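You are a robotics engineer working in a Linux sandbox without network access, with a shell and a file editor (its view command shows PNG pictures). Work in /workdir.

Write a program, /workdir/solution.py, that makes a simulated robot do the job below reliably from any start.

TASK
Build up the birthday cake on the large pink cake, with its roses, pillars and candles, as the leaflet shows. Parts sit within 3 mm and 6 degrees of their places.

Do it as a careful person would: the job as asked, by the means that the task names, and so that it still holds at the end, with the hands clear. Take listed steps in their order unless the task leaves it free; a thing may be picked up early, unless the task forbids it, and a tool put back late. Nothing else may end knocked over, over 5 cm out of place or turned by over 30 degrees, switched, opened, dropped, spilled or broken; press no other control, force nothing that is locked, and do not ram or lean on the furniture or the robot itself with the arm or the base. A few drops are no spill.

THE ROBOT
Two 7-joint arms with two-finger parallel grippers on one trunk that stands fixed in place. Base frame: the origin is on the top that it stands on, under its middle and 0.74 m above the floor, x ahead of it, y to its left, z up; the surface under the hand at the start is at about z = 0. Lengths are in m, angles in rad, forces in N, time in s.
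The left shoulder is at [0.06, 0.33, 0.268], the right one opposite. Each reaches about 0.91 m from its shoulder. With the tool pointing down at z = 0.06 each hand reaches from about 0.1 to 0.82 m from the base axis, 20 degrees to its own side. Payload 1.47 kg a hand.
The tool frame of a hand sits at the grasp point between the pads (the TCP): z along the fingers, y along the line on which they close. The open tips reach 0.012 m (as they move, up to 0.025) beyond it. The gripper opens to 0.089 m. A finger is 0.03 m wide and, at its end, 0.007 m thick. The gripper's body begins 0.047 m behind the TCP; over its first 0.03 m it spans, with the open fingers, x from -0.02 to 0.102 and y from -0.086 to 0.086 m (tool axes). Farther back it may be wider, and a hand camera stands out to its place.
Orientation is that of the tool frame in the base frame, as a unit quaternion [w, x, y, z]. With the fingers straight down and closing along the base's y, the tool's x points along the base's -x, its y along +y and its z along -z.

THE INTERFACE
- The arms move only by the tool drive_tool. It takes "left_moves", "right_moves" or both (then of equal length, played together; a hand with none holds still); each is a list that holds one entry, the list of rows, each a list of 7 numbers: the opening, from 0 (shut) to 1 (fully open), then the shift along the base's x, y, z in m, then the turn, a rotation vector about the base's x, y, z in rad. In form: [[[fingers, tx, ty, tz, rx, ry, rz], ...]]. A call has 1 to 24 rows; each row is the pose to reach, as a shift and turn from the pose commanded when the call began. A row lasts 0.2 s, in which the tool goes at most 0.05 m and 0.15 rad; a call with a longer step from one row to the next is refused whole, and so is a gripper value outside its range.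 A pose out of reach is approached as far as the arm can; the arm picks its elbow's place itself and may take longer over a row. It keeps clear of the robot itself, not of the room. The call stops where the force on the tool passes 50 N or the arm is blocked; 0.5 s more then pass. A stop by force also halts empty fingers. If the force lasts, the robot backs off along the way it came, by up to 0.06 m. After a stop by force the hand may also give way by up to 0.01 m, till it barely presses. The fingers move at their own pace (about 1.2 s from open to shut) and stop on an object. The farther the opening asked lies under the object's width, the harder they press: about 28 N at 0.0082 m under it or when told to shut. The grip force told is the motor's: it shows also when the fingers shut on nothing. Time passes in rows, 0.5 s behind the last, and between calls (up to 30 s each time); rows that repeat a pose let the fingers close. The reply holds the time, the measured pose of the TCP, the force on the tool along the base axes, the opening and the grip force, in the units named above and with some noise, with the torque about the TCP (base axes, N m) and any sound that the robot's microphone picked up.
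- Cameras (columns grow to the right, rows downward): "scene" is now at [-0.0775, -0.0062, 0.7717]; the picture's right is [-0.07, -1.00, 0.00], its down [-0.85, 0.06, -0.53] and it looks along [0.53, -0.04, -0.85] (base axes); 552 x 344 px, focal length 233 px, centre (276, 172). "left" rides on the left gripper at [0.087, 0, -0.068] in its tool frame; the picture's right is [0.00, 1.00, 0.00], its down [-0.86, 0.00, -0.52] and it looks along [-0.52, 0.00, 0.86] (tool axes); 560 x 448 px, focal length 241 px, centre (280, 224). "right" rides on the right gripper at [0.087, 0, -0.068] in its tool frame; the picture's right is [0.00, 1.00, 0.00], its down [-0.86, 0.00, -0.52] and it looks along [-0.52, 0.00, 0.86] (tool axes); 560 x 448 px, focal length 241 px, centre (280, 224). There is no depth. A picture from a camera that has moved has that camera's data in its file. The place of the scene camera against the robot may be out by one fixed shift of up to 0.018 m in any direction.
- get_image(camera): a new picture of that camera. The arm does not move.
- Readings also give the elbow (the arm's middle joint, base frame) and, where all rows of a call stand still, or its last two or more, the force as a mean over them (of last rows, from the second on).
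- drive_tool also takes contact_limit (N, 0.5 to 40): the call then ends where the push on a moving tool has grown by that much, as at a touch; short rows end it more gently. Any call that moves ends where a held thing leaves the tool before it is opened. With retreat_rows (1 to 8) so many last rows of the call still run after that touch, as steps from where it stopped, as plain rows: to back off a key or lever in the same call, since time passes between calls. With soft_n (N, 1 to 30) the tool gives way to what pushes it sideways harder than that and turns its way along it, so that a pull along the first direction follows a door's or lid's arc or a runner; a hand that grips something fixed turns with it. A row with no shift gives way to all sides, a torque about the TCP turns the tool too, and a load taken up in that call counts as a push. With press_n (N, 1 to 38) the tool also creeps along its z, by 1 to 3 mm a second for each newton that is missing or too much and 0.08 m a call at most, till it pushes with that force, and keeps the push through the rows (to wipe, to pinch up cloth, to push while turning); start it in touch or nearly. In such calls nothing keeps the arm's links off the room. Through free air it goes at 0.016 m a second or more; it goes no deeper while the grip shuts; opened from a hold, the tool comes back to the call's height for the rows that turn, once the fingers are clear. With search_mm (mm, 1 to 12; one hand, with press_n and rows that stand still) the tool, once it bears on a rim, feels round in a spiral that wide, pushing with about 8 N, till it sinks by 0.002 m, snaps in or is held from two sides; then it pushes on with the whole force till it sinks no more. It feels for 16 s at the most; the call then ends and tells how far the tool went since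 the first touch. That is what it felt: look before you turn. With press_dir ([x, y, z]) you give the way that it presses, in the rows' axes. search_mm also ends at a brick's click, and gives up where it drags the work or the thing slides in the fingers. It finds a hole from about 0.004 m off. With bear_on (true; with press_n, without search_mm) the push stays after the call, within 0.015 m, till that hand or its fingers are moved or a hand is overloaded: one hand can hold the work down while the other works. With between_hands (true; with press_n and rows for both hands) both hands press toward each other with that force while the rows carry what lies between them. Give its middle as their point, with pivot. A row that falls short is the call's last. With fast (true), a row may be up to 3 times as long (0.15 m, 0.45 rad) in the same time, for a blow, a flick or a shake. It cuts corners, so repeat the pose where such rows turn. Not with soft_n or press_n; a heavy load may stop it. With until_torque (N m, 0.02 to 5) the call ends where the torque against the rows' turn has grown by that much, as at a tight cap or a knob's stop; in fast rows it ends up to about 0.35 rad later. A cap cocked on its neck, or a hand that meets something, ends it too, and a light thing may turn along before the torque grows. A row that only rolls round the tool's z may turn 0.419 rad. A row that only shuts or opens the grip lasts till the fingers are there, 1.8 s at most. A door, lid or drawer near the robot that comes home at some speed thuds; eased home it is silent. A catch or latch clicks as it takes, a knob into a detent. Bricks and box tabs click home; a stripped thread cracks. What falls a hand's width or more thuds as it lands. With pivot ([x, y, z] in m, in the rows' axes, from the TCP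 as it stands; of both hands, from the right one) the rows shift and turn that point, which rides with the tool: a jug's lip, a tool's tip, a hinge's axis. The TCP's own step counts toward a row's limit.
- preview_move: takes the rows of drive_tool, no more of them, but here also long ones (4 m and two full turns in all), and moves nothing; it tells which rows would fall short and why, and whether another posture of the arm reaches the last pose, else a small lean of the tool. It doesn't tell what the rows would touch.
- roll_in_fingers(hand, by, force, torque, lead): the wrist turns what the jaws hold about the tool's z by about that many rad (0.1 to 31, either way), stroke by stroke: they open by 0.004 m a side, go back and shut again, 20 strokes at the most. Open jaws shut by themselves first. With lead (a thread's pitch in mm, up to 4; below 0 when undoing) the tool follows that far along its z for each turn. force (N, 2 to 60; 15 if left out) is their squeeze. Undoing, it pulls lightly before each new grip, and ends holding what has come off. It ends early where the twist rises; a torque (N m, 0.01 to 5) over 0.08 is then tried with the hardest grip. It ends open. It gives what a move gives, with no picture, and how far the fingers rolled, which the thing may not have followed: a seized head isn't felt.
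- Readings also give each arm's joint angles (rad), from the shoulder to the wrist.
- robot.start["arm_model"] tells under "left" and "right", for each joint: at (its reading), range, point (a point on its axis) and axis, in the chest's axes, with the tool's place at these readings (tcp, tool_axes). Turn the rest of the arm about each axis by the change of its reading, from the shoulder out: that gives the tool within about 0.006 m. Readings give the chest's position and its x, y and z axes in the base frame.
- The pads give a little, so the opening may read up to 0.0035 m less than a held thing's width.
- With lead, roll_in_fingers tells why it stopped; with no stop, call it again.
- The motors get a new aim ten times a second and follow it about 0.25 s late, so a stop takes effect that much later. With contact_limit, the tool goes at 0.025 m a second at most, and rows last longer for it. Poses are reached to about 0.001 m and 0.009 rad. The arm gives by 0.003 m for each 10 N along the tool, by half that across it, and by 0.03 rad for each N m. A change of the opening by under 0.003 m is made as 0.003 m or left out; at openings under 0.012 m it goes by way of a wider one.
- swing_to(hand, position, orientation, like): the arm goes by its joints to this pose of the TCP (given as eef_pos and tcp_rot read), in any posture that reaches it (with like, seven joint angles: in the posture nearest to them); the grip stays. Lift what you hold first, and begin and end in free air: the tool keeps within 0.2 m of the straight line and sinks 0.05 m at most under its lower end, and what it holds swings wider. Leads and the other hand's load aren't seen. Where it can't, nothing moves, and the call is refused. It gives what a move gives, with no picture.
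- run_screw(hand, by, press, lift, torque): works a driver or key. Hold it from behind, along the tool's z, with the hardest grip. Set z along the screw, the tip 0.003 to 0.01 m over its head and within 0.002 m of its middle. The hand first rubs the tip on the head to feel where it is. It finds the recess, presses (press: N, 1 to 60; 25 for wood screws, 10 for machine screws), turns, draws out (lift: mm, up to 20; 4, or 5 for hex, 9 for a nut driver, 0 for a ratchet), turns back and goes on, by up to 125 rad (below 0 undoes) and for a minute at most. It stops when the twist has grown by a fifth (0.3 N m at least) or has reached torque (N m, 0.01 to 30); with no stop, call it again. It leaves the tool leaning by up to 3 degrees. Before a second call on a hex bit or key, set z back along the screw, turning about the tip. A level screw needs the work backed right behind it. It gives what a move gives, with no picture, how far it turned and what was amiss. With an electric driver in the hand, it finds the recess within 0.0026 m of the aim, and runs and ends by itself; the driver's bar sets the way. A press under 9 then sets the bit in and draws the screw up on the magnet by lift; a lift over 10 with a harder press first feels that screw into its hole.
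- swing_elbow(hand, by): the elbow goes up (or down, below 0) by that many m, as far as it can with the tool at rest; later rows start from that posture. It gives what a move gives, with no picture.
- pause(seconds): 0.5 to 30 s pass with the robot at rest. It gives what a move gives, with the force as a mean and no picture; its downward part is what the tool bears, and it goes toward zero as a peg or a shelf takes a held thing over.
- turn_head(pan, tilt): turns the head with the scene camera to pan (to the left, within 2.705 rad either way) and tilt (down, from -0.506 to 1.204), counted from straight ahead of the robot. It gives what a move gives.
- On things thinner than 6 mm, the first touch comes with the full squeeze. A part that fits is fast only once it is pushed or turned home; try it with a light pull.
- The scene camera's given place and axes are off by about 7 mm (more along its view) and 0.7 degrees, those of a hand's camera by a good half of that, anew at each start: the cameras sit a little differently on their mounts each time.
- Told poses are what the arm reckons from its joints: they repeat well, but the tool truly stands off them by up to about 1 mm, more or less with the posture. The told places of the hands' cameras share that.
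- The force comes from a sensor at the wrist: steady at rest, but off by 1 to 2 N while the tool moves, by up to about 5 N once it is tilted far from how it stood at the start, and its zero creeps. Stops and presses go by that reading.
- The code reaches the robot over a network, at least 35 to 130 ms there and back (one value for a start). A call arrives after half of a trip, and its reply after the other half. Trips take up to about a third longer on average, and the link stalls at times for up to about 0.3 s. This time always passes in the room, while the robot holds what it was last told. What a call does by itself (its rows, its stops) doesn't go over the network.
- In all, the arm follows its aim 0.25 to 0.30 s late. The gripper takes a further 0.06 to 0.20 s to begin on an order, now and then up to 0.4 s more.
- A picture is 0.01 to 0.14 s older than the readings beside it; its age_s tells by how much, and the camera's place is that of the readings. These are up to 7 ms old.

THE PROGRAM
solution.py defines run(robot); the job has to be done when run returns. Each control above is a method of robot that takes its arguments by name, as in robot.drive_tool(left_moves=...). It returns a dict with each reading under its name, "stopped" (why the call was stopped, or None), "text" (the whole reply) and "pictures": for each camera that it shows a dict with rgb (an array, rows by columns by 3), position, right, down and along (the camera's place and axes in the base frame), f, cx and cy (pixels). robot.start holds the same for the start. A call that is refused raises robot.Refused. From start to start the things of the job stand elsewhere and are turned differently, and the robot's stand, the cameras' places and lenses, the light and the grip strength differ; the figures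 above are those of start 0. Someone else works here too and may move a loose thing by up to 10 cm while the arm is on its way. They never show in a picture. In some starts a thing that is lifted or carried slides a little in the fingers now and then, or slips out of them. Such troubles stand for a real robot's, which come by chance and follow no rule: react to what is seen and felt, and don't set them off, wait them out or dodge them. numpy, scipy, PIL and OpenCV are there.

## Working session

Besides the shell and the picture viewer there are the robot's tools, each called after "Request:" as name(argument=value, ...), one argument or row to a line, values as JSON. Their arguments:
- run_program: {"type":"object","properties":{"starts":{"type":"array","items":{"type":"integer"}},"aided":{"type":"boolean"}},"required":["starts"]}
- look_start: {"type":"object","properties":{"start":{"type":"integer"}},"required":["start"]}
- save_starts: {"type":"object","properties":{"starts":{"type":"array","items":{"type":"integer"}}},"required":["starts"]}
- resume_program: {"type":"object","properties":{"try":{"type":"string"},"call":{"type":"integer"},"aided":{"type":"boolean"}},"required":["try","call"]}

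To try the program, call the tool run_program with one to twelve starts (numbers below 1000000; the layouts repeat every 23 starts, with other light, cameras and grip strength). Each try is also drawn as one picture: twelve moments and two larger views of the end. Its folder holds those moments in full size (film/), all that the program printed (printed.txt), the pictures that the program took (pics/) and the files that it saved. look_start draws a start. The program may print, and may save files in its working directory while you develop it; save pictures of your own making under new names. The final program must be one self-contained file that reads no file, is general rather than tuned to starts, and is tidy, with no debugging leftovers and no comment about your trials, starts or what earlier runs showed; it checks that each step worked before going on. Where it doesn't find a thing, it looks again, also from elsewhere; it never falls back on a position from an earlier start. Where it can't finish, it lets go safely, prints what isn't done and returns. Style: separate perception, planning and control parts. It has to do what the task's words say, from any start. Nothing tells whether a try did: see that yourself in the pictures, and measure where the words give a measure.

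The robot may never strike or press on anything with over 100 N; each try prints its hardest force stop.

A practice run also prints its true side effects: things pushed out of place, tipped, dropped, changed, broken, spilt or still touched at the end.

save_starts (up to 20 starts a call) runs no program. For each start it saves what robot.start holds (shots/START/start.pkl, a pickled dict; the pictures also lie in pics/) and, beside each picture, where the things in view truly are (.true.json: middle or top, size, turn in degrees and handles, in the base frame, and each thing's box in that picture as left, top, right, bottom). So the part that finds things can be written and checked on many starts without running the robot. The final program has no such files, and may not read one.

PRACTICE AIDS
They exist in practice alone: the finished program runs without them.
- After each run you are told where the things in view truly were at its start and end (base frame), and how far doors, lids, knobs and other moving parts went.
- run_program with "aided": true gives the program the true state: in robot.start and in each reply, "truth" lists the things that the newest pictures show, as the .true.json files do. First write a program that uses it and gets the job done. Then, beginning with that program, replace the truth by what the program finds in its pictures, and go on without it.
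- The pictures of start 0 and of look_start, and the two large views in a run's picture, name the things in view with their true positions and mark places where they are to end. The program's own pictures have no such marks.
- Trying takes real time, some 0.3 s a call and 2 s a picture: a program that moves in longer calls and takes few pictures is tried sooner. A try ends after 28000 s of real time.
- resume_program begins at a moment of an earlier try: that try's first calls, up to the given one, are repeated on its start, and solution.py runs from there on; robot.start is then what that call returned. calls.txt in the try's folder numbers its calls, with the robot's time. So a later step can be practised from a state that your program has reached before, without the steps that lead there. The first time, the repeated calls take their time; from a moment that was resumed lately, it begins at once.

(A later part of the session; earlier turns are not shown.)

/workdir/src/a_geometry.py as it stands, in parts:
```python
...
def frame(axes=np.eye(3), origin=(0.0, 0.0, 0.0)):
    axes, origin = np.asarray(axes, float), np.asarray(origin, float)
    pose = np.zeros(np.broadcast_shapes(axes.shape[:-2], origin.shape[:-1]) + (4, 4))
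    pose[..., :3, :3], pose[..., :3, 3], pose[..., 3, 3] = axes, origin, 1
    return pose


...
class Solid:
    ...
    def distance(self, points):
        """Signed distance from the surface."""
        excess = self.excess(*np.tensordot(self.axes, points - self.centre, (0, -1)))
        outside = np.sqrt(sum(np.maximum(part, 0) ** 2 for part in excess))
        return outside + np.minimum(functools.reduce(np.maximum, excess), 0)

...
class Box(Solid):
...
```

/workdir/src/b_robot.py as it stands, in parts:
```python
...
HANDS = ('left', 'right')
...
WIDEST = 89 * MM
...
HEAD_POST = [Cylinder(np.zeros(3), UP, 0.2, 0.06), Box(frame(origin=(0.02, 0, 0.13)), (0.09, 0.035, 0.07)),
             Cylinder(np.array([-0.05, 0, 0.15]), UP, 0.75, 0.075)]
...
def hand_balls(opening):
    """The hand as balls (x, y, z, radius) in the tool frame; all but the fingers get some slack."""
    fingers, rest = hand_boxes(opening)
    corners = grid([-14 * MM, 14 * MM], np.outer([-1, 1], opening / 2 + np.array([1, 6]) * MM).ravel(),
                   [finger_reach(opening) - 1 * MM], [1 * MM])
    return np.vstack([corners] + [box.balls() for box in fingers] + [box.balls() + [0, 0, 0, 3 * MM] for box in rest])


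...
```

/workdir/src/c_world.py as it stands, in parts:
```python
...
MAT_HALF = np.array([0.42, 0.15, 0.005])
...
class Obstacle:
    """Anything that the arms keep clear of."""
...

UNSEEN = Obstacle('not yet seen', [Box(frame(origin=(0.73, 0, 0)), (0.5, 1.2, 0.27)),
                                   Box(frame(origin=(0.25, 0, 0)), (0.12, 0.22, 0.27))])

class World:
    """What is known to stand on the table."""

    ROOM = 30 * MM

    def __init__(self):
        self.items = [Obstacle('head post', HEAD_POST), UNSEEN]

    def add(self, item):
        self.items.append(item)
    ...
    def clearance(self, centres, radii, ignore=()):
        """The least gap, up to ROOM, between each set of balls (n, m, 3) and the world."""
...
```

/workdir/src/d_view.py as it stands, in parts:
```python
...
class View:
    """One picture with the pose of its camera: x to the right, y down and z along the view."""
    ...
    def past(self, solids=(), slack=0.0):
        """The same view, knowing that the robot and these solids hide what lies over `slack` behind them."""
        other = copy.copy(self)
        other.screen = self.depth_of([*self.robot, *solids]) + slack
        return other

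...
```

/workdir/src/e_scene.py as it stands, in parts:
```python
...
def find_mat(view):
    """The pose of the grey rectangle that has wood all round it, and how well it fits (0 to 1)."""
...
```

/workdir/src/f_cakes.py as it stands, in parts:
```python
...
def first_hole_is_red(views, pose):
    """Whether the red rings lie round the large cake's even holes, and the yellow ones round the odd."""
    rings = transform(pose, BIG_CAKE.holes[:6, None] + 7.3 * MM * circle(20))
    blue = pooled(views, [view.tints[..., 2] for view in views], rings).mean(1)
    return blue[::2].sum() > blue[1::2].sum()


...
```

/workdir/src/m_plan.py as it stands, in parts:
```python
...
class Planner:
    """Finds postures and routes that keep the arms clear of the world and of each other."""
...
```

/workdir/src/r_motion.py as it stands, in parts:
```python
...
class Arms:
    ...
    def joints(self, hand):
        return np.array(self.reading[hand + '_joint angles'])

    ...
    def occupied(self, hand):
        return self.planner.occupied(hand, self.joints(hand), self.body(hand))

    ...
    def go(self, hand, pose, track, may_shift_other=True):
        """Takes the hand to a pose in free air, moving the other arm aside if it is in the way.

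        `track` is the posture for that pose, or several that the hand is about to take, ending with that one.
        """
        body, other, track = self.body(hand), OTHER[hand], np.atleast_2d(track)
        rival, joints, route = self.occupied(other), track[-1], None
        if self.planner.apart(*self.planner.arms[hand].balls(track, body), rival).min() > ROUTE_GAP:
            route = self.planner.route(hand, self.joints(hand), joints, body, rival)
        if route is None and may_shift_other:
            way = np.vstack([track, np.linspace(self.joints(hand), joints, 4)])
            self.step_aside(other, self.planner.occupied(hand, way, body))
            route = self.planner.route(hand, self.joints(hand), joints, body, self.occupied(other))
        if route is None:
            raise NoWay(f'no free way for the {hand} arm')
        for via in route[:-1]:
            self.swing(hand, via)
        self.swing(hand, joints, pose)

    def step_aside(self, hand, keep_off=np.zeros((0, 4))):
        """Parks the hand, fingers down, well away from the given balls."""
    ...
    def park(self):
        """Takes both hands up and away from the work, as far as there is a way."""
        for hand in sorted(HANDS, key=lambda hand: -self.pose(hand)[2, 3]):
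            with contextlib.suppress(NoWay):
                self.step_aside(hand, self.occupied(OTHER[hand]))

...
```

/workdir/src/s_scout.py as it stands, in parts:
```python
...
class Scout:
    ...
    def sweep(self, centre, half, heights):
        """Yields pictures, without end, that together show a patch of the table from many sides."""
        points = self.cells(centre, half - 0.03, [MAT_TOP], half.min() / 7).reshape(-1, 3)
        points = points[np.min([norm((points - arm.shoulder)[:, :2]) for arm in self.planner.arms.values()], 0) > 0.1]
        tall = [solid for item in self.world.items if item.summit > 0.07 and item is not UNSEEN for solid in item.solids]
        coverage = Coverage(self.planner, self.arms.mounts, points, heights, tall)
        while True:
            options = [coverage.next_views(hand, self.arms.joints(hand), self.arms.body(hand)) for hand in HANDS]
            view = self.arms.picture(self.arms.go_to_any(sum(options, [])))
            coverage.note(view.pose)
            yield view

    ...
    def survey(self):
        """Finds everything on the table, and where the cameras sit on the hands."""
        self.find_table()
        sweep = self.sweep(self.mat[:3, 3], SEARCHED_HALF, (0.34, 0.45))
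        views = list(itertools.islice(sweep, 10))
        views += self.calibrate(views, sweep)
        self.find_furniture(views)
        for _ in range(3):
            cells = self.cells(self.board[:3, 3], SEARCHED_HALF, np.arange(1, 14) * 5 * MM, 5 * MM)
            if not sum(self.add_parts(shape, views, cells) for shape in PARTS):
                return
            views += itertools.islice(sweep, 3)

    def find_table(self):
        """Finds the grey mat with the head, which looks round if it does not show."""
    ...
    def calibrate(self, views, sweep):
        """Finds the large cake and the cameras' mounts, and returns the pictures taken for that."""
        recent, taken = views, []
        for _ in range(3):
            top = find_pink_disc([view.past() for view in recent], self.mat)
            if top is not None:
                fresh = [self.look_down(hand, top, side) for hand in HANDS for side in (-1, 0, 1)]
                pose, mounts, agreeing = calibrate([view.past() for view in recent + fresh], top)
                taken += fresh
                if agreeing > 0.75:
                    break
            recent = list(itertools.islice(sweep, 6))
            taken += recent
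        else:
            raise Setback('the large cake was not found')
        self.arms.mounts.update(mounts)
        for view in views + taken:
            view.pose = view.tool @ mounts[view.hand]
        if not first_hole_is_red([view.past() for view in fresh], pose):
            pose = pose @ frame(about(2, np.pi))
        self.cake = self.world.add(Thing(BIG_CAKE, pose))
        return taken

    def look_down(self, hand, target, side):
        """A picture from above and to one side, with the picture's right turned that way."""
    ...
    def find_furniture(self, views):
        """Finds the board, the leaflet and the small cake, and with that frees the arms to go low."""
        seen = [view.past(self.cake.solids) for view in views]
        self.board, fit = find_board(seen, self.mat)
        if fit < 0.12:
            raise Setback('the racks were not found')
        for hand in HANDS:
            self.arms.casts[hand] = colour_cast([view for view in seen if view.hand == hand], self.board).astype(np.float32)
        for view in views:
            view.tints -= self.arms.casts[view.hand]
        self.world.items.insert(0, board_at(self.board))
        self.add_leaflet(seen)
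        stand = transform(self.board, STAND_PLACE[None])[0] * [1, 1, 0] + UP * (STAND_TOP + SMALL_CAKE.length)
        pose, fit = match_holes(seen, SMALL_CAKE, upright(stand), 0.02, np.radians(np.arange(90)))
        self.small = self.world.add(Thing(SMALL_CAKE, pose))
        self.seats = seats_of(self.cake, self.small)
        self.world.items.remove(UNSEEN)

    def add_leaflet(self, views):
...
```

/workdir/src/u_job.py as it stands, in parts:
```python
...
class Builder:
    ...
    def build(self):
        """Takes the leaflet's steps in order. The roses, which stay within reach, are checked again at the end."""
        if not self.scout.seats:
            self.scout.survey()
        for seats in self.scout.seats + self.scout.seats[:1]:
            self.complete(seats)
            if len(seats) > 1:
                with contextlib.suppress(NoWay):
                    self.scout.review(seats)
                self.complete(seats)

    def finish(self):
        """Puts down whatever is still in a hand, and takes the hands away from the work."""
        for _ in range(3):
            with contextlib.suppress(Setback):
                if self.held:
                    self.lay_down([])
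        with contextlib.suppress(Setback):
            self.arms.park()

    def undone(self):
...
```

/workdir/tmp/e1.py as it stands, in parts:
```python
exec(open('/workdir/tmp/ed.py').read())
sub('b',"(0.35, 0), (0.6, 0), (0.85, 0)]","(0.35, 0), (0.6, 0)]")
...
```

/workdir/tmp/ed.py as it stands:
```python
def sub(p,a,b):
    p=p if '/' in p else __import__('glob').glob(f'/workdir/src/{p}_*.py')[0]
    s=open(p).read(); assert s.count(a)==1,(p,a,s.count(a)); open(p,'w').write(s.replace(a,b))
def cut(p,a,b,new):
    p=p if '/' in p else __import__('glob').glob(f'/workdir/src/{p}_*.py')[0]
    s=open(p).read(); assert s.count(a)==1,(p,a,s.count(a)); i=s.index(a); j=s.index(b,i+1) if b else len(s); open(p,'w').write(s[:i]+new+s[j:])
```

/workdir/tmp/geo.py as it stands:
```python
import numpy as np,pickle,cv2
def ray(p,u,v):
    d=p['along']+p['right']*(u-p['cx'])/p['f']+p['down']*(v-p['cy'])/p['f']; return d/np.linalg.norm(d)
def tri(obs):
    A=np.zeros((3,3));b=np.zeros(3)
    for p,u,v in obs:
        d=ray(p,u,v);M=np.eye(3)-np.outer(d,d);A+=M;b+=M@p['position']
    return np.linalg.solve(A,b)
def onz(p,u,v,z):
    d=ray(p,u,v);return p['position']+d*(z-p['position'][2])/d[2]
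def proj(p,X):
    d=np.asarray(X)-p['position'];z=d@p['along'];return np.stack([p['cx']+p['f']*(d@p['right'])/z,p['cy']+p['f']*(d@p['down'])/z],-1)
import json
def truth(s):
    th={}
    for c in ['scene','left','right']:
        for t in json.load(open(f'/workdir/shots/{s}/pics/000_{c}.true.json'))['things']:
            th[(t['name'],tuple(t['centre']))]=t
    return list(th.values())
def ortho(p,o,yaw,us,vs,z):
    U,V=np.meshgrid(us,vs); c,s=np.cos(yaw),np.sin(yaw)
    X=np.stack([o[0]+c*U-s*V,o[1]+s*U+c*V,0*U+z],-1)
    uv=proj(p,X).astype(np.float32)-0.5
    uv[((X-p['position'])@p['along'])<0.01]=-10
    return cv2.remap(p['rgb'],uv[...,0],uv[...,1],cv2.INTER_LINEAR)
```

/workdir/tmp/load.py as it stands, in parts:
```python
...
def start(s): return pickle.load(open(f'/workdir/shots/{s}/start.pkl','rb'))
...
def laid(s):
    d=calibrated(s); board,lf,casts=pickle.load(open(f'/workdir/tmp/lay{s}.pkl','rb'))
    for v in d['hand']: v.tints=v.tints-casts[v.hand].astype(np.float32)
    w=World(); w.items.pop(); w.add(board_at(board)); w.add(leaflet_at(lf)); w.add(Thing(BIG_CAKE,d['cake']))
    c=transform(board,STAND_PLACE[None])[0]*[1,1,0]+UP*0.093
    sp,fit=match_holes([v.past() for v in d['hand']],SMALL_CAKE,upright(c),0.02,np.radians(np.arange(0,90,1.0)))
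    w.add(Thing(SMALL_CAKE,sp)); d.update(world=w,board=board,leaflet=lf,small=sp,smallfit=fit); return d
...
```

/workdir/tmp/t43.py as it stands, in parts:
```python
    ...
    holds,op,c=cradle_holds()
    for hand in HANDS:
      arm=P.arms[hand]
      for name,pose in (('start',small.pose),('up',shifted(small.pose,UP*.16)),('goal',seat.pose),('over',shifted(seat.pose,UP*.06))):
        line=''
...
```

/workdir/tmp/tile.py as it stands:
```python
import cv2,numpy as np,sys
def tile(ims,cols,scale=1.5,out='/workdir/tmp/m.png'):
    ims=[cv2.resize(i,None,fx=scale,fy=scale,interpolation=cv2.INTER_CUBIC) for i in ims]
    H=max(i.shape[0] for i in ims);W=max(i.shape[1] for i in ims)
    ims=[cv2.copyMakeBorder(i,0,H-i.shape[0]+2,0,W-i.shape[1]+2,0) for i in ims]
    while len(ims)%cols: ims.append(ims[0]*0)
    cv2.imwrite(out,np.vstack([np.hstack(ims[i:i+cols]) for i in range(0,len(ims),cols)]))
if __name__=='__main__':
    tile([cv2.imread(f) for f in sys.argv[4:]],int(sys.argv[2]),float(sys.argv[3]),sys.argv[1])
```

```bash
cd /workdir; sed -i "s/; q={}/; q={h:np.array(start(s)[h+'_joint angles']) for h in HANDS}/" tmp/t49.py; OMP_NUM_THREADS=1 python3 tmp/t49.py;  grep -E 'swing_to|get_image' runs/019_start5/log.txt | head -30 | sed -E 's/rt=[0-9]+ //; s/err=.*dq/dq/; s/F=.*q=/q=/' | cut -c1-130
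```

```text
2 left [-0.52  -0.276  0.105  2.021  0.03   1.395  2.717] [0.4273 0.4839 0.3339] clear [-0.0074] not yet seen:b0:-7
   1.0 [0.4385 0.1261 0.3045] [ 0.5 -0.2  0.   2.   0.1  1.3 -1.6] [0.0197] False [-7. -4.  3. 12. 23. 29. 26. 20.]
   1.7 [0.4666 0.0904 0.3638] [ 0.5  0.1 -0.   1.5  0.1  1.6 -1.5] [0.03] False [-7. -4.  3. 13. 24. 30. 30. 30.]
   1.9 [0.4132 0.1065 0.3151] [ 0.8 -0.2  0.   2.  -0.5  1.4 -1.1] [0.0236] False [-7. -2.  9. 23. 22. 17. 16. 24.]
5 right [-0.977  0.131  0.194  1.602 -0.026  1.408  2.36 ] [ 0.4207 -0.7004  0.3273] clear [0.0082] 
   1.0 [ 0.4782 -0.0924  0.3086] [ 0.5 -0.1 -0.   1.9 -0.   1.2  1.5] [0.0222] False [ 8. -4. -8. -2. 10. 26. 26. 22.]
   1.4 [ 0.5163 -0.0837  0.3092] [0.5 0.3 0.  1.4 0.  1.6 1.9] [0.0176] False [ 8. -3. -8. -3.  9. 24. 21. 18.]
   1.8 [ 0.4996 -0.068   0.392 ] [0.4 0.2 0.  1.3 0.2 1.7 1.4] [0.03] False [ 8. -3. -8. -4.  7. 21. 30. 30.]
8 right [-0.894 -0.272  0.225  1.983  0.059  1.424  2.454] [ 0.3834 -0.5661  0.3436] clear [0.0029] not yet seen:b0:3
   0.9 [ 0.4765 -0.0827  0.3086] [ 0.5 -0.  -0.   1.9 -0.   1.2  1.5] [0.0225] False [ 3. -6. -7.  1. 14. 29. 29. 23.]
   1.5 [ 0.5146 -0.074   0.3091] [0.5 0.3 0.  1.4 0.1 1.6 1.9] [0.0172] False [ 3. -6. -7. -0. 12. 27. 30. 17.]
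   1.8 [ 0.4982 -0.0582  0.3921] [0.4 0.2 0.  1.3 0.2 1.7 1.4] [0.03] False [ 3. -6. -7. -1. 10. 24. 30. 30.]
9 right [-0.625 -0.267 -0.07   2.018 -0.019  1.389  2.454] [ 0.365  -0.5899  0.3325] clear [-0.0073] not yet seen:b0:-7
   0.9 [ 0.4765 -0.0827  0.3086] [ 0.5 -0.  -0.   1.9 -0.   1.2  1.5] [0.0225] False [-7. -6. -0. 10. 22. 30. 27. 23.]
   1.5 [ 0.5146 -0.074   0.3091] [0.5 0.3 0.  1.4 0.1 1.6 1.9] [0.0172] False [-7. -7. -1.  9. 20. 30. 27. 17.]
   1.8 [ 0.4982 -0.0582  0.3921] [0.4 0.2 0.  1.3 0.2 1.7 1.4] [0.03] False [-7. -7. -1.  7. 18. 30. 30. 30.]
   #1 swing_to cpu=1.7 t=4.3  left dq=0.01 p=[0.3822, 0.1935, 0.3297] q=[0.4, -0.44, -0.0, 2.17, -0.0, 1.4, -1.0]
   #2 swing_to cpu=0.4 t=8.0  left dq=0.04 p=[0.3529, 0.1177, 0.3141] q=[0.81, -0.67, -0.03, 2.49, -0.33, 1.02, 1.27]
   #4 get_image cpu=0.0 t=None camera=left {'taken': ''}
   #5 swing_to cpu=0.6 t=11.3  left dq=0.03 p=[0.29, 0.2326, 0.3302] q=[0.38, -0.79, 0.02, 2.4, 0.01, 1.53, 0.98]
   #6 swing_to cpu=0.6 t=12.7  left dq=0.03 p=[0.29, 0.2325, 0.3299] q=[0.38, -0.79, 0.02, 2.4, 0.01, 1.54, 0.99]
   #7 swing_to cpu=0.7 t=14.3  left dq=0.03 p=[0.29, 0.2325, 0.3299] q=[0.38, -0.79, 0.02, 2.4, 0.01, 1.54, 0.99]
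   #8 swing_to cpu=1.0 t=16.2  left dq=0.03 p=[0.29, 0.2325, 0.3299] q=[0.38, -0.79, 0.02, 2.4, 0.01, 1.54, 0.99]
   #9 swing_to cpu=1.0 t=18.1  left dq=0.03 p=[0.29, 0.2325, 0.3299] q=[0.38, -0.79, 0.02, 2.4, 0.01, 1.54, 0.99]
   #10 swing_to cpu=0.2 t=19.1  left dq=0.03 p=[0.29, 0.2325, 0.3299] q=[0.38, -0.79, 0.02, 2.4, 0.01, 1.54, 0.99]
   #11 swing_to cpu=1.4 t=21.4  left dq=0.03 p=[0.29, 0.2325, 0.3299] q=[0.38, -0.79, 0.02, 2.4, 0.01, 1.54, 0.99]
   #12 swing_to cpu=0.9 t=23.2  left dq=0.03 p=[0.29, 0.2325, 0.3299] q=[0.38, -0.79, 0.02, 2.4, 0.01, 1.54, 0.99]
   #13 swing_to cpu=0.1 t=25.9  left dq=0.01 p=[0.5672, -0.093, 0.3522] q=[0.79, 0.58, 0.0, 0.95, -0.26, 1.45, 1.13]
   #15 get_image cpu=0.0 t=None camera=left {'taken': ''}
   #16 swing_to cpu=0.1 t=30.7  left dq=0.01 p=[0.1562, 0.1339, 0.312] q=[0.92, -1.06, 0.01, 2.6, 0.17, 1.48, -1.27]
   #18 get_image cpu=0.0 t=None camera=left {'taken': ''}
   #19 swing_to cpu=0.6 t=34.0  left dq=0.01 p=[0.2906, 0.2326, 0.3302] q=[0.41, -0.78, -0.0, 2.39, -0.0, 1.54, -1.0]
   #20 swing_to cpu=0.4 t=35.3  left dq=0.01 p=[0.2901, 0.2322, 0.3301] q=[0.41, -0.79, -0.0, 2.4, -0.0, 1.54, -1.0]
   #21 swing_to cpu=0.7 t=36.8  left dq=0.01 p=[0.2901, 0.2322, 0.3301] q=[0.41, -0.79, -0.0, 2.4, -0.0, 1.54, -1.0]
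   #22 swing_to cpu=0.6 t=38.2  left dq=0.01 p=[0.2901, 0.2322, 0.3301] q=[0.41, -0.79, -0.0, 2.4, -0.0, 1.54, -1.0]
   #23 swing_to cpu=0.9 t=40.1  left dq=0.01 p=[0.2901, 0.2322, 0.3301] q=[0.41, -0.79, -0.0, 2.4, -0.0, 1.54, -1.0]
   #24 swing_to cpu=1.0 t=41.9  left dq=0.01 p=[0.2901, 0.2322, 0.3301] q=[0.41, -0.79, -0.0, 2.4, -0.0, 1.54, -1.0]
   #25 swing_to cpu=0.3 t=43.0  left dq=0.01 p=[0.2901, 0.2322, 0.3301] q=[0.41, -0.79, -0.0, 2.4, -0.0, 1.54, -1.0]
   #26 swing_to cpu=0.6 t=44.5  left dq=0.01 p=[0.2901, 0.2322, 0.3301] q=[0.41, -0.79, -0.0, 2.4, -0.0, 1.54, -1.0]
   #27 swing_to cpu=0.3 t=47.6  left dq=0.04 p=[0.4179, -0.0832, 0.3378] q=[0.74, 0.29, 0.04, 1.35, 0.15, 1.55, -1.39]
   #29 get_image cpu=0.0 t=None camera=left {'taken': ''}
   #30 swing_to cpu=0.6 t=50.8  left dq=0.14 p=[0.4745, 0.1569, 0.42] q=[0.54, -0.06, -0.14, 1.55, -0.0, 1.64, -1.0]
   #31 swing_to cpu=0.8 t=52.6  left dq=0.14 p=[0.4746, 0.1557, 0.4197] q=[0.54, -0.05, -0.14, 1.55, -0.01, 1.64, -1.0]
   #32 swing_to cpu=0.5 t=54.1  left dq=0.14 p=[0.4746, 0.1556, 0.4198] q=[0.54, -0.05, -0.14, 1.55, -0.01, 1.64, -1.0]
   #33 swing_to cpu=0.7 t=55.9  left dq=0.14 p=[0.4746, 0.1557, 0.4198] q=[0.54, -0.05, -0.14, 1.55, -0.01, 1.64, -1.0]
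   #34 swing_to cpu=0.2 t=57.1  left dq=0.14 p=[0.4746, 0.1557, 0.4198] q=[0.54, -0.05, -0.14, 1.55, -0.01, 1.64, -1.0]
```

```bash
cd /workdir; cat > tmp/t50.py <<'EOF'
exec(open('/workdir/tmp/load.py').read())
for s in range(20):
    st=start(s); w=World(); P=Planner(st,w)
    mat,fit=find_mat(View(st['pictures']['scene'])); d=Box(mat,MAT_HALF).distance(np.array([.2,0,0]))
    print(s,f'matdist {d:.2f}',*[f"{h[0]} j1 {st[h+'_joint angles'][0]:.2f} j3 {st[h+'_joint angles'][2]:.2f} p{np.round(st[h+'_eef_pos'],2)} c{P.clearance(h,np.array([st[h+'_joint angles']]),hand_balls(WIDEST))[0]*1000:.0f}" for h in HANDS])
EOF
OMP_NUM_THREADS=1 python3 tmp/t50.py; cat src/e_scene.py
```

```text
0 matdist 0.02 l j1 1.06 j3 -0.41 p[0.35 0.18 0.35] c30 r j1 1.39 j3 -0.84 p[ 0.43 -0.16  0.29] c8
1 matdist 0.02 l j1 1.29 j3 -0.79 p[0.41 0.21 0.28] c-3 r j1 0.94 j3 -0.29 p[ 0.37 -0.12  0.33] c30
2 matdist 0.16 l j1 -0.52 j3 0.10 p[0.43 0.48 0.33] c-7 r j1 0.47 j3 0.23 p[ 0.46 -0.    0.31] c30
3 matdist 0.01 l j1 1.04 j3 -0.39 p[0.35 0.17 0.37] c30 r j1 1.56 j3 -0.96 p[ 0.42 -0.19  0.28] c-5
4 matdist 0.14 l j1 -0.75 j3 0.42 p[0.38 0.39 0.31] c-4 r j1 0.43 j3 0.28 p[0.5  0.01 0.3 ] c22
5 matdist 0.01 l j1 1.14 j3 -0.63 p[0.43 0.16 0.3 ] c19 r j1 -0.98 j3 0.19 p[ 0.42 -0.7   0.33] c8
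6 matdist 0.16 l j1 -1.13 j3 0.74 p[0.46 0.45 0.29] c6 r j1 0.58 j3 0.16 p[0.46 0.02 0.31] c23
7 matdist 0.02 l j1 0.61 j3 -0.24 p[0.41 0.21 0.3 ] c19 r j1 1.13 j3 -0.45 p[ 0.35 -0.18  0.38] c30
8 matdist 0.01 l j1 0.79 j3 -0.43 p[0.39 0.24 0.3 ] c15 r j1 -0.89 j3 0.23 p[ 0.38 -0.57  0.34] c3
9 matdist 0.01 l j1 1.10 j3 -0.61 p[0.42 0.19 0.31] c30 r j1 -0.62 j3 -0.07 p[ 0.37 -0.59  0.33] c-7
10 matdist 0.02 l j1 1.11 j3 -0.62 p[0.42 0.2  0.3 ] c19 r j1 -0.64 j3 -0.07 p[ 0.36 -0.59  0.32] c-7
11 matdist 0.14 l j1 -0.80 j3 0.34 p[0.38 0.45 0.34] c-2 r j1 0.48 j3 0.20 p[ 0.46 -0.02  0.34] c30
12 matdist 0.01 l j1 0.85 j3 -0.25 p[0.35 0.17 0.36] c30 r j1 1.50 j3 -0.85 p[ 0.41 -0.22  0.32] c30
13 matdist 0.01 l j1 0.79 j3 -0.17 p[0.37 0.13 0.33] c30 r j1 1.02 j3 -0.36 p[ 0.37 -0.13  0.35] c30
14 matdist 0.01 l j1 0.83 j3 -0.21 p[0.37 0.14 0.36] c30 r j1 1.58 j3 -0.94 p[ 0.42 -0.18  0.3 ] c17
15 matdist 0.01 l j1 0.86 j3 -0.24 p[0.36 0.15 0.38] c30 r j1 1.08 j3 -0.41 p[ 0.36 -0.15  0.35] c30
16 matdist 0.02 l j1 1.11 j3 -0.61 p[0.42 0.19 0.31] c30 r j1 1.58 j3 -0.94 p[ 0.42 -0.18  0.3 ] c15
17 matdist 0.01 l j1 1.03 j3 -0.39 p[0.33 0.21 0.38] c30 r j1 0.92 j3 -0.26 p[ 0.38 -0.11  0.34] c30
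18 matdist 0.02 l j1 1.33 j3 -0.72 p[0.39 0.25 0.36] c30 r j1 0.80 j3 -0.13 p[ 0.38 -0.09  0.39] c30
19 matdist 0.15 l j1 0.97 j3 -0.56 p[0.34 0.31 0.34] c30 r j1 0.65 j3 0.07 p[ 0.39 -0.04  0.28] c1
# ======================================================================================
# Perception: the table's layout
# ======================================================================================

def find_mat(view):
    """The pose of the grey rectangle that has wood all round it, and how well it fits (0 to 1)."""
    picture = np.dstack([likeness(colour, view.tints) for colour in ('grey', 'wood')])
    step = 5 * MM
    across = np.arange(-0.85, 0.85, step)
    inner = np.round(2 * MAT_HALF[1::-1] / step).astype(int)
    best = (0.0, None)
    for yaw in np.radians(np.arange(0, 180, 1.5)):
        cells = transform(frame(about(2, yaw), (0.45, 0, MAT_TOP)), grid(across, across, [0]))
        pixels = view.project(cells.reshape(len(across), -1, 3))
        colours = sample(picture, pixels)
        inside = cv2.boxFilter(colours, -1, tuple(inner), normalize=False) / inner.prod()
        around = cv2.boxFilter(colours, -1, tuple(inner + 16), normalize=False) / inner.prod() - inside
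        score = (inside - around) @ [1, -1] * ramp(around[..., 1], 0.05, 0.15)
        score *= np.hypot(across, across[:, None]) < 0.4
        if score.max() > best[0]:
            best = (score.max(), frame(about(2, yaw), cells[score.argmax()]))
    return best[1], best[0]


def find_board(views, mat):
    """The board's pose from the holes in its racks, given roughly where the mat lies; and the fit."""
    turns = np.radians(np.arange(-5, 5.1, 0.2))
    rough = upright(mat[:3, 3] + UP * (BOARD.length - MAT_TOP), azimuth_of(mat[:3, 0]))
    return match_holes(views, BOARD, rough, 0.06, np.r_[turns, turns + np.pi])


def colour_cast(views, board):
    """How far a camera's tints are off, judged by the grey mat in its views."""
    points = transform(board, grid(np.linspace(-0.4, 0.4, 40), np.linspace(-0.13, 0.13, 13), [BOARD.length - MAT_TOP]))
    tints = np.vstack([sample(view.tints, view.project(points[view.sees(points)])) for view in views])
    warmth = tints[:, 1] - tints[:, 2]
    return (np.median(tints[warmth < np.median(warmth)], 0) - [0, -0.06, 0.01]) * [0, 1, 1]


def find_leaflet(views, board, random):
    """The pose of the pale sheet that stands beside the board, and how well it fits (0 to 1)."""
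    border = np.array([(0, a, b) for a, b in grid(*[np.linspace(-1, 1, 7)] * 2) if max(abs(a), abs(b)) == 1])
    face = SHEET_HALF * grid([0], *[np.linspace(-0.75, 0.75, 4)] * 2)

    def sheet(values, lean):
        return frame(about(2, values[..., 2]) @ about(1, -lean), values * [1, 1, 0]) @ frame(origin=SHEET_HALF * UP)

    def score(values, lean, band):
        sheets = sheet(values, lean)
        points = transform(sheets, np.vstack([face, border * (SHEET_HALF - band), border * (SHEET_HALF + band)]))
        total, count = 0, 1.5
        for view in views:
            in_front = np.sum(unit(view.eye - sheets[:, :3, 3]) * sheets[:, :3, 0], -1) > 0.25
            seen = (view.sees(points) * in_front[:, None])[:, :-len(border)]
            inside, inner, outer = np.split(sample(view.tints, view.project(points)), [len(face), -len(border)], 1)
            edge = likeness('white', inner) * contrast(inner, outer) * (1 - likeness('white', outer))
            total, count = total + seen * np.hstack([likeness('white', inside) - 0.2, 2 * edge - 0.2]), count + seen
        return (total / count).mean(1)

    tries = grid(np.arange(0, 1, 0.05), np.arange(-0.9, 0.9, 0.05), np.radians(np.arange(0, 360, 15)))
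    local = transform(inverse(board), tries * [1, 1, 0])
    tries = tries[(np.abs(local[:, :2]) > MAT_HALF[:2] - 0.03).any(1) & (norm(local) < 0.8)]
    found = []
    for lean in SHEET_LEANS:
        for values in tries[np.argsort(-score(tries, lean, 0.04))[:5]]:
            for band in (0.025, 0.01, 0.004):
                values, fit = search(functools.partial(score, lean=lean, band=band), values,
                                     band * np.array([1, 1, 5]), random, 5, 40)
            found.append((sheet(values, lean), fit))
    return max(found, key=lambda entry: entry[1])
```

```bash
cd /workdir; cat > tmp/e2.py <<'EOF'
exec(open('/workdir/tmp/ed.py').read())
cut('c',"UNSEEN = Obstacle(","class World",'''# Where the leaflet may stand, till it has been found: out on the table, or in front of the robot.
UNSEEN = [Obstacle('far', [Box(frame(origin=(0.73, 0, 0)), (0.5, 1.2, 0.27))]),
          Obstacle('near', [Box(frame(origin=(0.25, -0.04, 0)), (0.12, 0.21, 0.27))])]


''')
sub('c',"""        self.items = [Obstacle('head post', HEAD_POST), UNSEEN]

""","""        self.items = []
        self.reset()

    def reset(self):
        self.items[:] = [Obstacle('head post', HEAD_POST), *UNSEEN]

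""")
sub('s',"and item is not UNSEEN for","and item not in UNSEEN for")
sub('s',"""        self.find_table()
""","""        self.world.reset()
        self.find_table()
        if Box(self.mat, MAT_HALF).distance(UNSEEN[1].centre) < 0.07:
            self.world.items.remove(UNSEEN[1])
""")
sub('s',"""            for hand in HANDS:
                self.arms.step_aside(hand)
""","""            self.arms.park()
""")
sub('s',"""        self.world.items.remove(UNSEEN)
""","""        self.world.items[:] = [item for item in self.world.items if item not in UNSEEN]
""")
sub('s',"""                fresh = [self.look_down(hand, top, side) for hand in HANDS for side in (-1, 0, 1)]
""","""                fresh = []
                for hand, side in itertools.product(HANDS, (-1, 0, 1)):
                    with contextlib.suppress(NoWay):
                        fresh.append(self.look_down(hand, top, side))
""")
sub('s',"first_hole_is_red([view.past() for view in fresh], pose)","first_hole_is_red([view.past() for view in fresh or recent], pose)")
cut('r',"        if route is None and may_shift_other:","        if route is None:\n            raise",'''        if route is None and may_shift_other and (alone := self.planner.route(hand, now, joints, body, None)) is not None:
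            way = np.vstack([track, *(np.linspace(a, b, 4) for a, b in zip([now, *alone], alone))])
            self.step_aside(other, self.planner.occupied(hand, way, body))
            route = self.planner.route(hand, now, joints, body, self.occupied(other))
''')
sub('r',"        rival, joints, route = self.occupied(other), track[-1], None\n","        rival, now, joints, route = self.occupied(other), self.joints(hand), track[-1], None\n")
sub('r',"            route = self.planner.route(hand, self.joints(hand), joints, body, rival)","            route = self.planner.route(hand, now, joints, body, rival)")
sub('u',"""        if not self.scout.seats:
            self.scout.survey()
        for seats""","""        for attempts_left in (2, 1, 0):
            try:
                if not self.scout.seats:
                    self.scout.survey()
                break
            except Setback:
                if not attempts_left:
                    raise
                self.arms.park()
        for seats""")
EOF
python3 tmp/e2.py; sed -i 's/w=World(); w.items.pop();/w=World(); del w.items[1:];/' tmp/load.py; cat tmp/lg.sh; bash tmp/lg.sh 019_start18 526 612 170 | grep -v -E 'swing_to|pause|offset|get_image' | cut -c1-170
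```

```text
# usage: lg.sh run from to
awk -v a=$2 -v b=$3 '/^   #/{n=substr($1,2)+0} n>=a && n<=b' /workdir/runs/$1/log.txt | grep -vE ' pause | get_image |^\* found' | sed -E 's/ q=\[[^]]*\]//g;s/rt=[0-9]* cpu=[0-9.]* t=[0-9.]* *//;s/drive_tool/drv/;s/contact_limit/cl/;s/ +/ /g;s/stopped in row ([0-9]+).*changed by/r\1/;s/swing_to (left|right) err=[^]]*\] dq=[0-9.]*/sw \1/' | cut -c1-${4:-150}
* held at [0.5 0.081 0.141] err [-0.3 -0.1 0.3] tilt 2/2 fit 0.46 moved [ 0.4 -0.7 -1.1] 1.9
 #528 drv right n=5 d=[ 0.7 1.3 -13.6] p=[0.514, 0.0676, 0.1717] F=[-0.85, 0.33, -0.32] w=0.0213
 #529 drv right n=3 d=[ 0.4 -0.5 -0.7] p=[0.5142, 0.0662, 0.1708] F=[-0.57, 0.21, -0.59] w=0.0213
 #530 drv cl=3.0 right n=15 d=[ 0.2 0.9 -9.8] p=[0.5148, 0.0676, 0.1619] F=[-1.26, -0.5, -0.08] w=0.0213
 #531 drv cl=6.5 right n=13 d=[ 0. 0. -15.9] p=[0.5147, 0.0673, 0.1461] F=[-0.76, 0.41, 0.09] w=0.0213
* pressed, short 0.1
 #532 drv right n=1 d=[0. 0. 0.] p=[0.5144, 0.0675, 0.1449] F=[-0.7, 0.38, -0.3] w=0.0315
 #533 drv right n=3 d=[ 0. 0. 15.] p=[0.5149, 0.0675, 0.1613] F=[-0.6, 0.3, -0.5] w=0.0315
 #534 drv right n=3 d=[-0.2 -0.2 51.8] p=[0.5144, 0.0679, 0.2126] F=[-1.0, 0.2, -0.5] w=0.0315
* height 0.3 0.52
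* SEATED pillar at [0.501 0.081 0.101] err [-1.1 -0.1 0. ] tilt 0/0
== STATE 537 pillar 1 t=844.7 rt=1238
* plan pillar None > None
* NOTE drag
* dragplan (np.float64(5.012427135135957), np.float64(0.0), array([ 0.0933, -0.0933, 0. ]))
 #538 drv right n=1 d=[0. 0. 0.] p=[0.5146, 0.0679, 0.2121] F=[-0.59, 0.44, -0.47] w=0.0
 #539 sw right p=[0.5623, -0.3314, 0.0994] F=[-0.6, 0.6, 0.3] w=0.0
 #540 drv right n=5 d=[ -0.2 -0.2 -36.8] p=[0.5624, -0.3312, 0.0631] F=[-0.2, 0.6, 0.6] w=0.0
 #541 drv cl=3.0 right n=15 d=[ -0.3 -0.4 -13.5] p=[0.5623, -0.332, 0.0546] F=[0.0, 0.5, 1.5] w=0.0 STOPPED r12 as much as was asked; the commanded pose now lies on the r
 #542 drv press_n=5 press_dir=[0, 0, -1] cl=14.0 right n=24 d=[ 93.3 -93.3 0. ] p=[0.5701, -0.3406, 0.0542] F=[-0.4, 0.4, 0.5] w=0.0 STOPPED r4 as much as was asked; the 
 #543 drv right n=5 d=[ 0. 0. 45.] p=[0.57, -0.3399, 0.0993] F=[-0.1, 0.5, 0.2] w=0.0
== STATE 543 pillar 1 t=864.2 rt=1264
* inspect pillar at [ 0.582 -0.347 0.022] err [ 5. -5.4 0.8] tilt 90/90
 #544 sw right p=[0.5629, -0.3445, 0.1055] F=[-0.4, 0.2, -0.1] w=0.0
 #547 sw right p=[0.5541, -0.3297, 0.1033] F=[-0.4, 0.8, 0.6] w=0.0
* -> at [ 0.577 -0.341 0.022] err [0.4 1.1 0.8] tilt 90/90 [546, 549]
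* plan pillar None > None
* NOTE drag
* dragplan (np.float64(5.223219872917366), np.float64(0.009), array([ 0.0849, -0.0849, 0. ]))
 #550 drv right n=1 d=[0. 0. 0.] p=[0.554, -0.3301, 0.1032] F=[-0.25, 0.64, 0.56] w=0.0099
 #551 sw right p=[0.5594, -0.3307, 0.1022] F=[-0.2, 0.2, -0.7] w=0.0099
 #552 drv right n=5 d=[ -0.2 0.2 -36.9] p=[0.5588, -0.3309, 0.0654] F=[-0.4, 0.1, 0.3] w=0.0099
 #553 drv cl=3.0 right n=15 d=[ 0.4 0.4 -13.1] p=[0.5594, -0.3297, 0.0549] F=[-0.5, 0.4, 0.5] w=0.0099 STOPPED r15 as much as was asked; the commanded pose now lies on th
 #554 drv press_n=5 press_dir=[0, 0, -1] cl=14.0 right n=24 d=[ 84.9 -84.9 0. ] p=[0.5929, -0.3601, 0.057] F=[0.0, 0.5, 0.6] w=0.0093 STOPPED r11 as much as was asked; th
 #555 drv right n=5 d=[ 0. 0. 45.] p=[0.5929, -0.3606, 0.1026] F=[-0.4, 0.3, 0.1] w=0.0093
== STATE 555 pillar 1 t=889.8 rt=1299
* inspect pillar at [ 0.611 -0.371 0.022] err [36.9 -8.3 2.8] tilt 90/103
 #556 sw right p=[0.5923, -0.3801, 0.1043] F=[-0.6, 0.1, 0.0] w=0.0093
 #559 sw right p=[0.6058, -0.3689, 0.1062] F=[-0.2, 0.3, 1.0] w=0.0093
* -> at [ 0.554 -0.355 0.014] err [-20.2 7.5 -4.6] tilt 78/103 [558, 561]
* plan pillar r b-80 t2 w29 c3.5 > r b-80 t80 w32 c4.0
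 #562 drv right n=1 d=[0. 0. 0.] p=[0.606, -0.3691, 0.1065] F=[-0.45, 0.52, 0.83] w=0.0291
 #563 sw right p=[0.5742, -0.3601, 0.0927] F=[-0.3, 0.6, 0.2] w=0.0291
* check at [ 0.554 -0.356 0.015] err [-20.3 7.4 -4.4] tilt 79/103 565
 #566 drv right n=3 d=[ 1.3 -1.1 -33.1] p=[0.5763, -0.3608, 0.0593] F=[-0.7, 0.4, 0.6] w=0.0291
 #567 drv cl=4.0 right n=8 d=[ -0.4 -1.2 -21.6] p=[0.5761, -0.362, 0.0385] F=[-0.37, 0.57, 0.32] w=0.0291
 #568 drv right n=1 d=[0. 0. 0.] p=[0.5761, -0.362, 0.0386] F=[-0.24, 0.65, 0.45] w=0.0228
 #569 drv cl=14.0 right n=3 d=[ 0. 0. 15.] p=[0.5758, -0.3621, 0.0533] F=[-0.2, 0.5, 0.3] w=0.0228
 #570 drv right n=2 d=[ 0.1 0.1 29.4] p=[0.5756, -0.362, 0.0827] F=[-0.3, 0.6, 0.6] w=0.0228
 #572 sw right p=[0.5595, -0.02, 0.31] F=[-1.3, -0.3, 0.7] w=0.0228
 #573 sw right p=[0.446, 0.0301, 0.1951] F=[-0.9, 0.0, 0.7] w=0.0228
 #574 drv right n=4 d=[ 0.1 -0.1 -25. ] p=[0.4462, 0.0297, 0.1705] F=[-1.3, 0.1, 0.8] w=0.0228
 #577 sw left p=[0.4218, 0.1314, 0.1373] F=[-0.6, 0.6, -0.3] w=0.0369
* held at [0.461 0.043 0.144] err [ -0.2 0.3 -21.8] tilt 1/178 fit 0.36 moved [0.8 0.9 0.9] 0.6
 #580 sw right p=[0.4484, 0.0244, 0.1944] F=[-1.0, -0.5, 0.2] w=0.0228
 #581 drv right n=4 d=[ -0. 0.4 -25.1] p=[0.4485, 0.025, 0.169] F=[-1.3, -0.2, 0.2] w=0.0228
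 #584 sw left p=[0.4209, 0.1304, 0.1371] F=[-0.6, 0.3, -0.2] w=0.0369
* held at [0.459 0.042 0.143] err [ 0.1 0.9 -21.9] tilt 0/177 fit 0.34 moved [-0.2 -0. 0.1] 0.4
 #587 drv right n=5 d=[ 0.4 -0.1 -16. ] p=[0.4487, 0.0251, 0.1534] F=[-1.33, -0.24, 0.12] w=0.0228
 #588 drv right n=4 d=[ 0.3 -0.4 -1.3] p=[0.4487, 0.0248, 0.1525] F=[-1.42, -0.15, 0.18] w=0.0228
 #589 drv cl=3.0 right n=16 d=[ 0.3 -0.1 -10.4] p=[0.4493, 0.0248, 0.1416] F=[-1.42, -0.05, -0.25] w=0.0228
 #590 drv cl=6.5 right n=12 d=[ 0. 0. -14.5] p=[0.4493, 0.0246, 0.1269] F=[-1.26, -0.44, 1.01] w=0.0228
* pressed, short -0.2
 #591 drv right n=1 d=[0. 0. 0.] p=[0.4492, 0.0246, 0.1267] F=[-1.14, -0.35, 0.3] w=0.0312
 #592 drv right n=3 d=[ 0. 0. 15.] p=[0.4495, 0.0247, 0.1416] F=[-1.3, -0.2, 0.0] w=0.0312
 #593 drv right n=3 d=[-0.2 -0.1 52.3] p=[0.4488, 0.0245, 0.194] F=[-1.1, 0.2, 0.0] w=0.0312
* height 0.5 0.4
* SEATED pillar at [0.459 0.042 0.101] err [ -1.8 -1.2 -22. ] tilt 0/180
 #597 sw left p=[0.4816, 0.1798, 0.183] F=[-0.4, 0.4, 0.0] w=0.0369
* height 1.3 0.37
* height 1.3 0.46
* height 0.3 0.34
* height 0.5 0.38
* NOTE R
== STATE 599 plate 1 t=946.4 rt=1379
* inspect plate at [ 0.597 -0.165 0.031] err [-0.9 0.6 0.7] tilt 0/0
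 #600 sw right p=[0.3912, -0.0341, 0.1791] F=[-1.0, -0.1, 0.3] w=0.0312
 #601 sw right p=[0.4882, -0.1984, 0.0919] F=[-1.0, -0.1, 0.9] w=0.0312
 #604 sw left p=[0.5688, 0.0634, 0.2262] F=[-0.7, 0.5, -0.3] w=0.0369
 #605 sw left p=[0.5876, -0.0779, 0.1321] F=[-0.2, 0.2, -0.5] w=0.0369
* -> at [ 0.597 -0.166 0.03 ] err [-1.4 0.1 -0.3] tilt 0/0 [603, 607]
* plan plate r b0 t0 w27 c0.3 > r b0 t0 w21 c0.3
 #608 drv right n=1 d=[0. 0. 0.] p=[0.4881, -0.198, 0.0918] F=[-0.87, -0.11, 1.12] w=0.0273
 #609 sw left p=[0.4735, 0.1546, 0.2505] F=[-0.6, -0.1, -0.4] w=0.0369
 #610 sw right p=[0.4842, -0.0777, 0.2633] F=[-1.0, -0.2, 0.9] w=0.0273
 #611 sw right p=[0.5968, -0.1658, 0.1124] F=[0.1, 0.6, 0.4] w=0.0273
```

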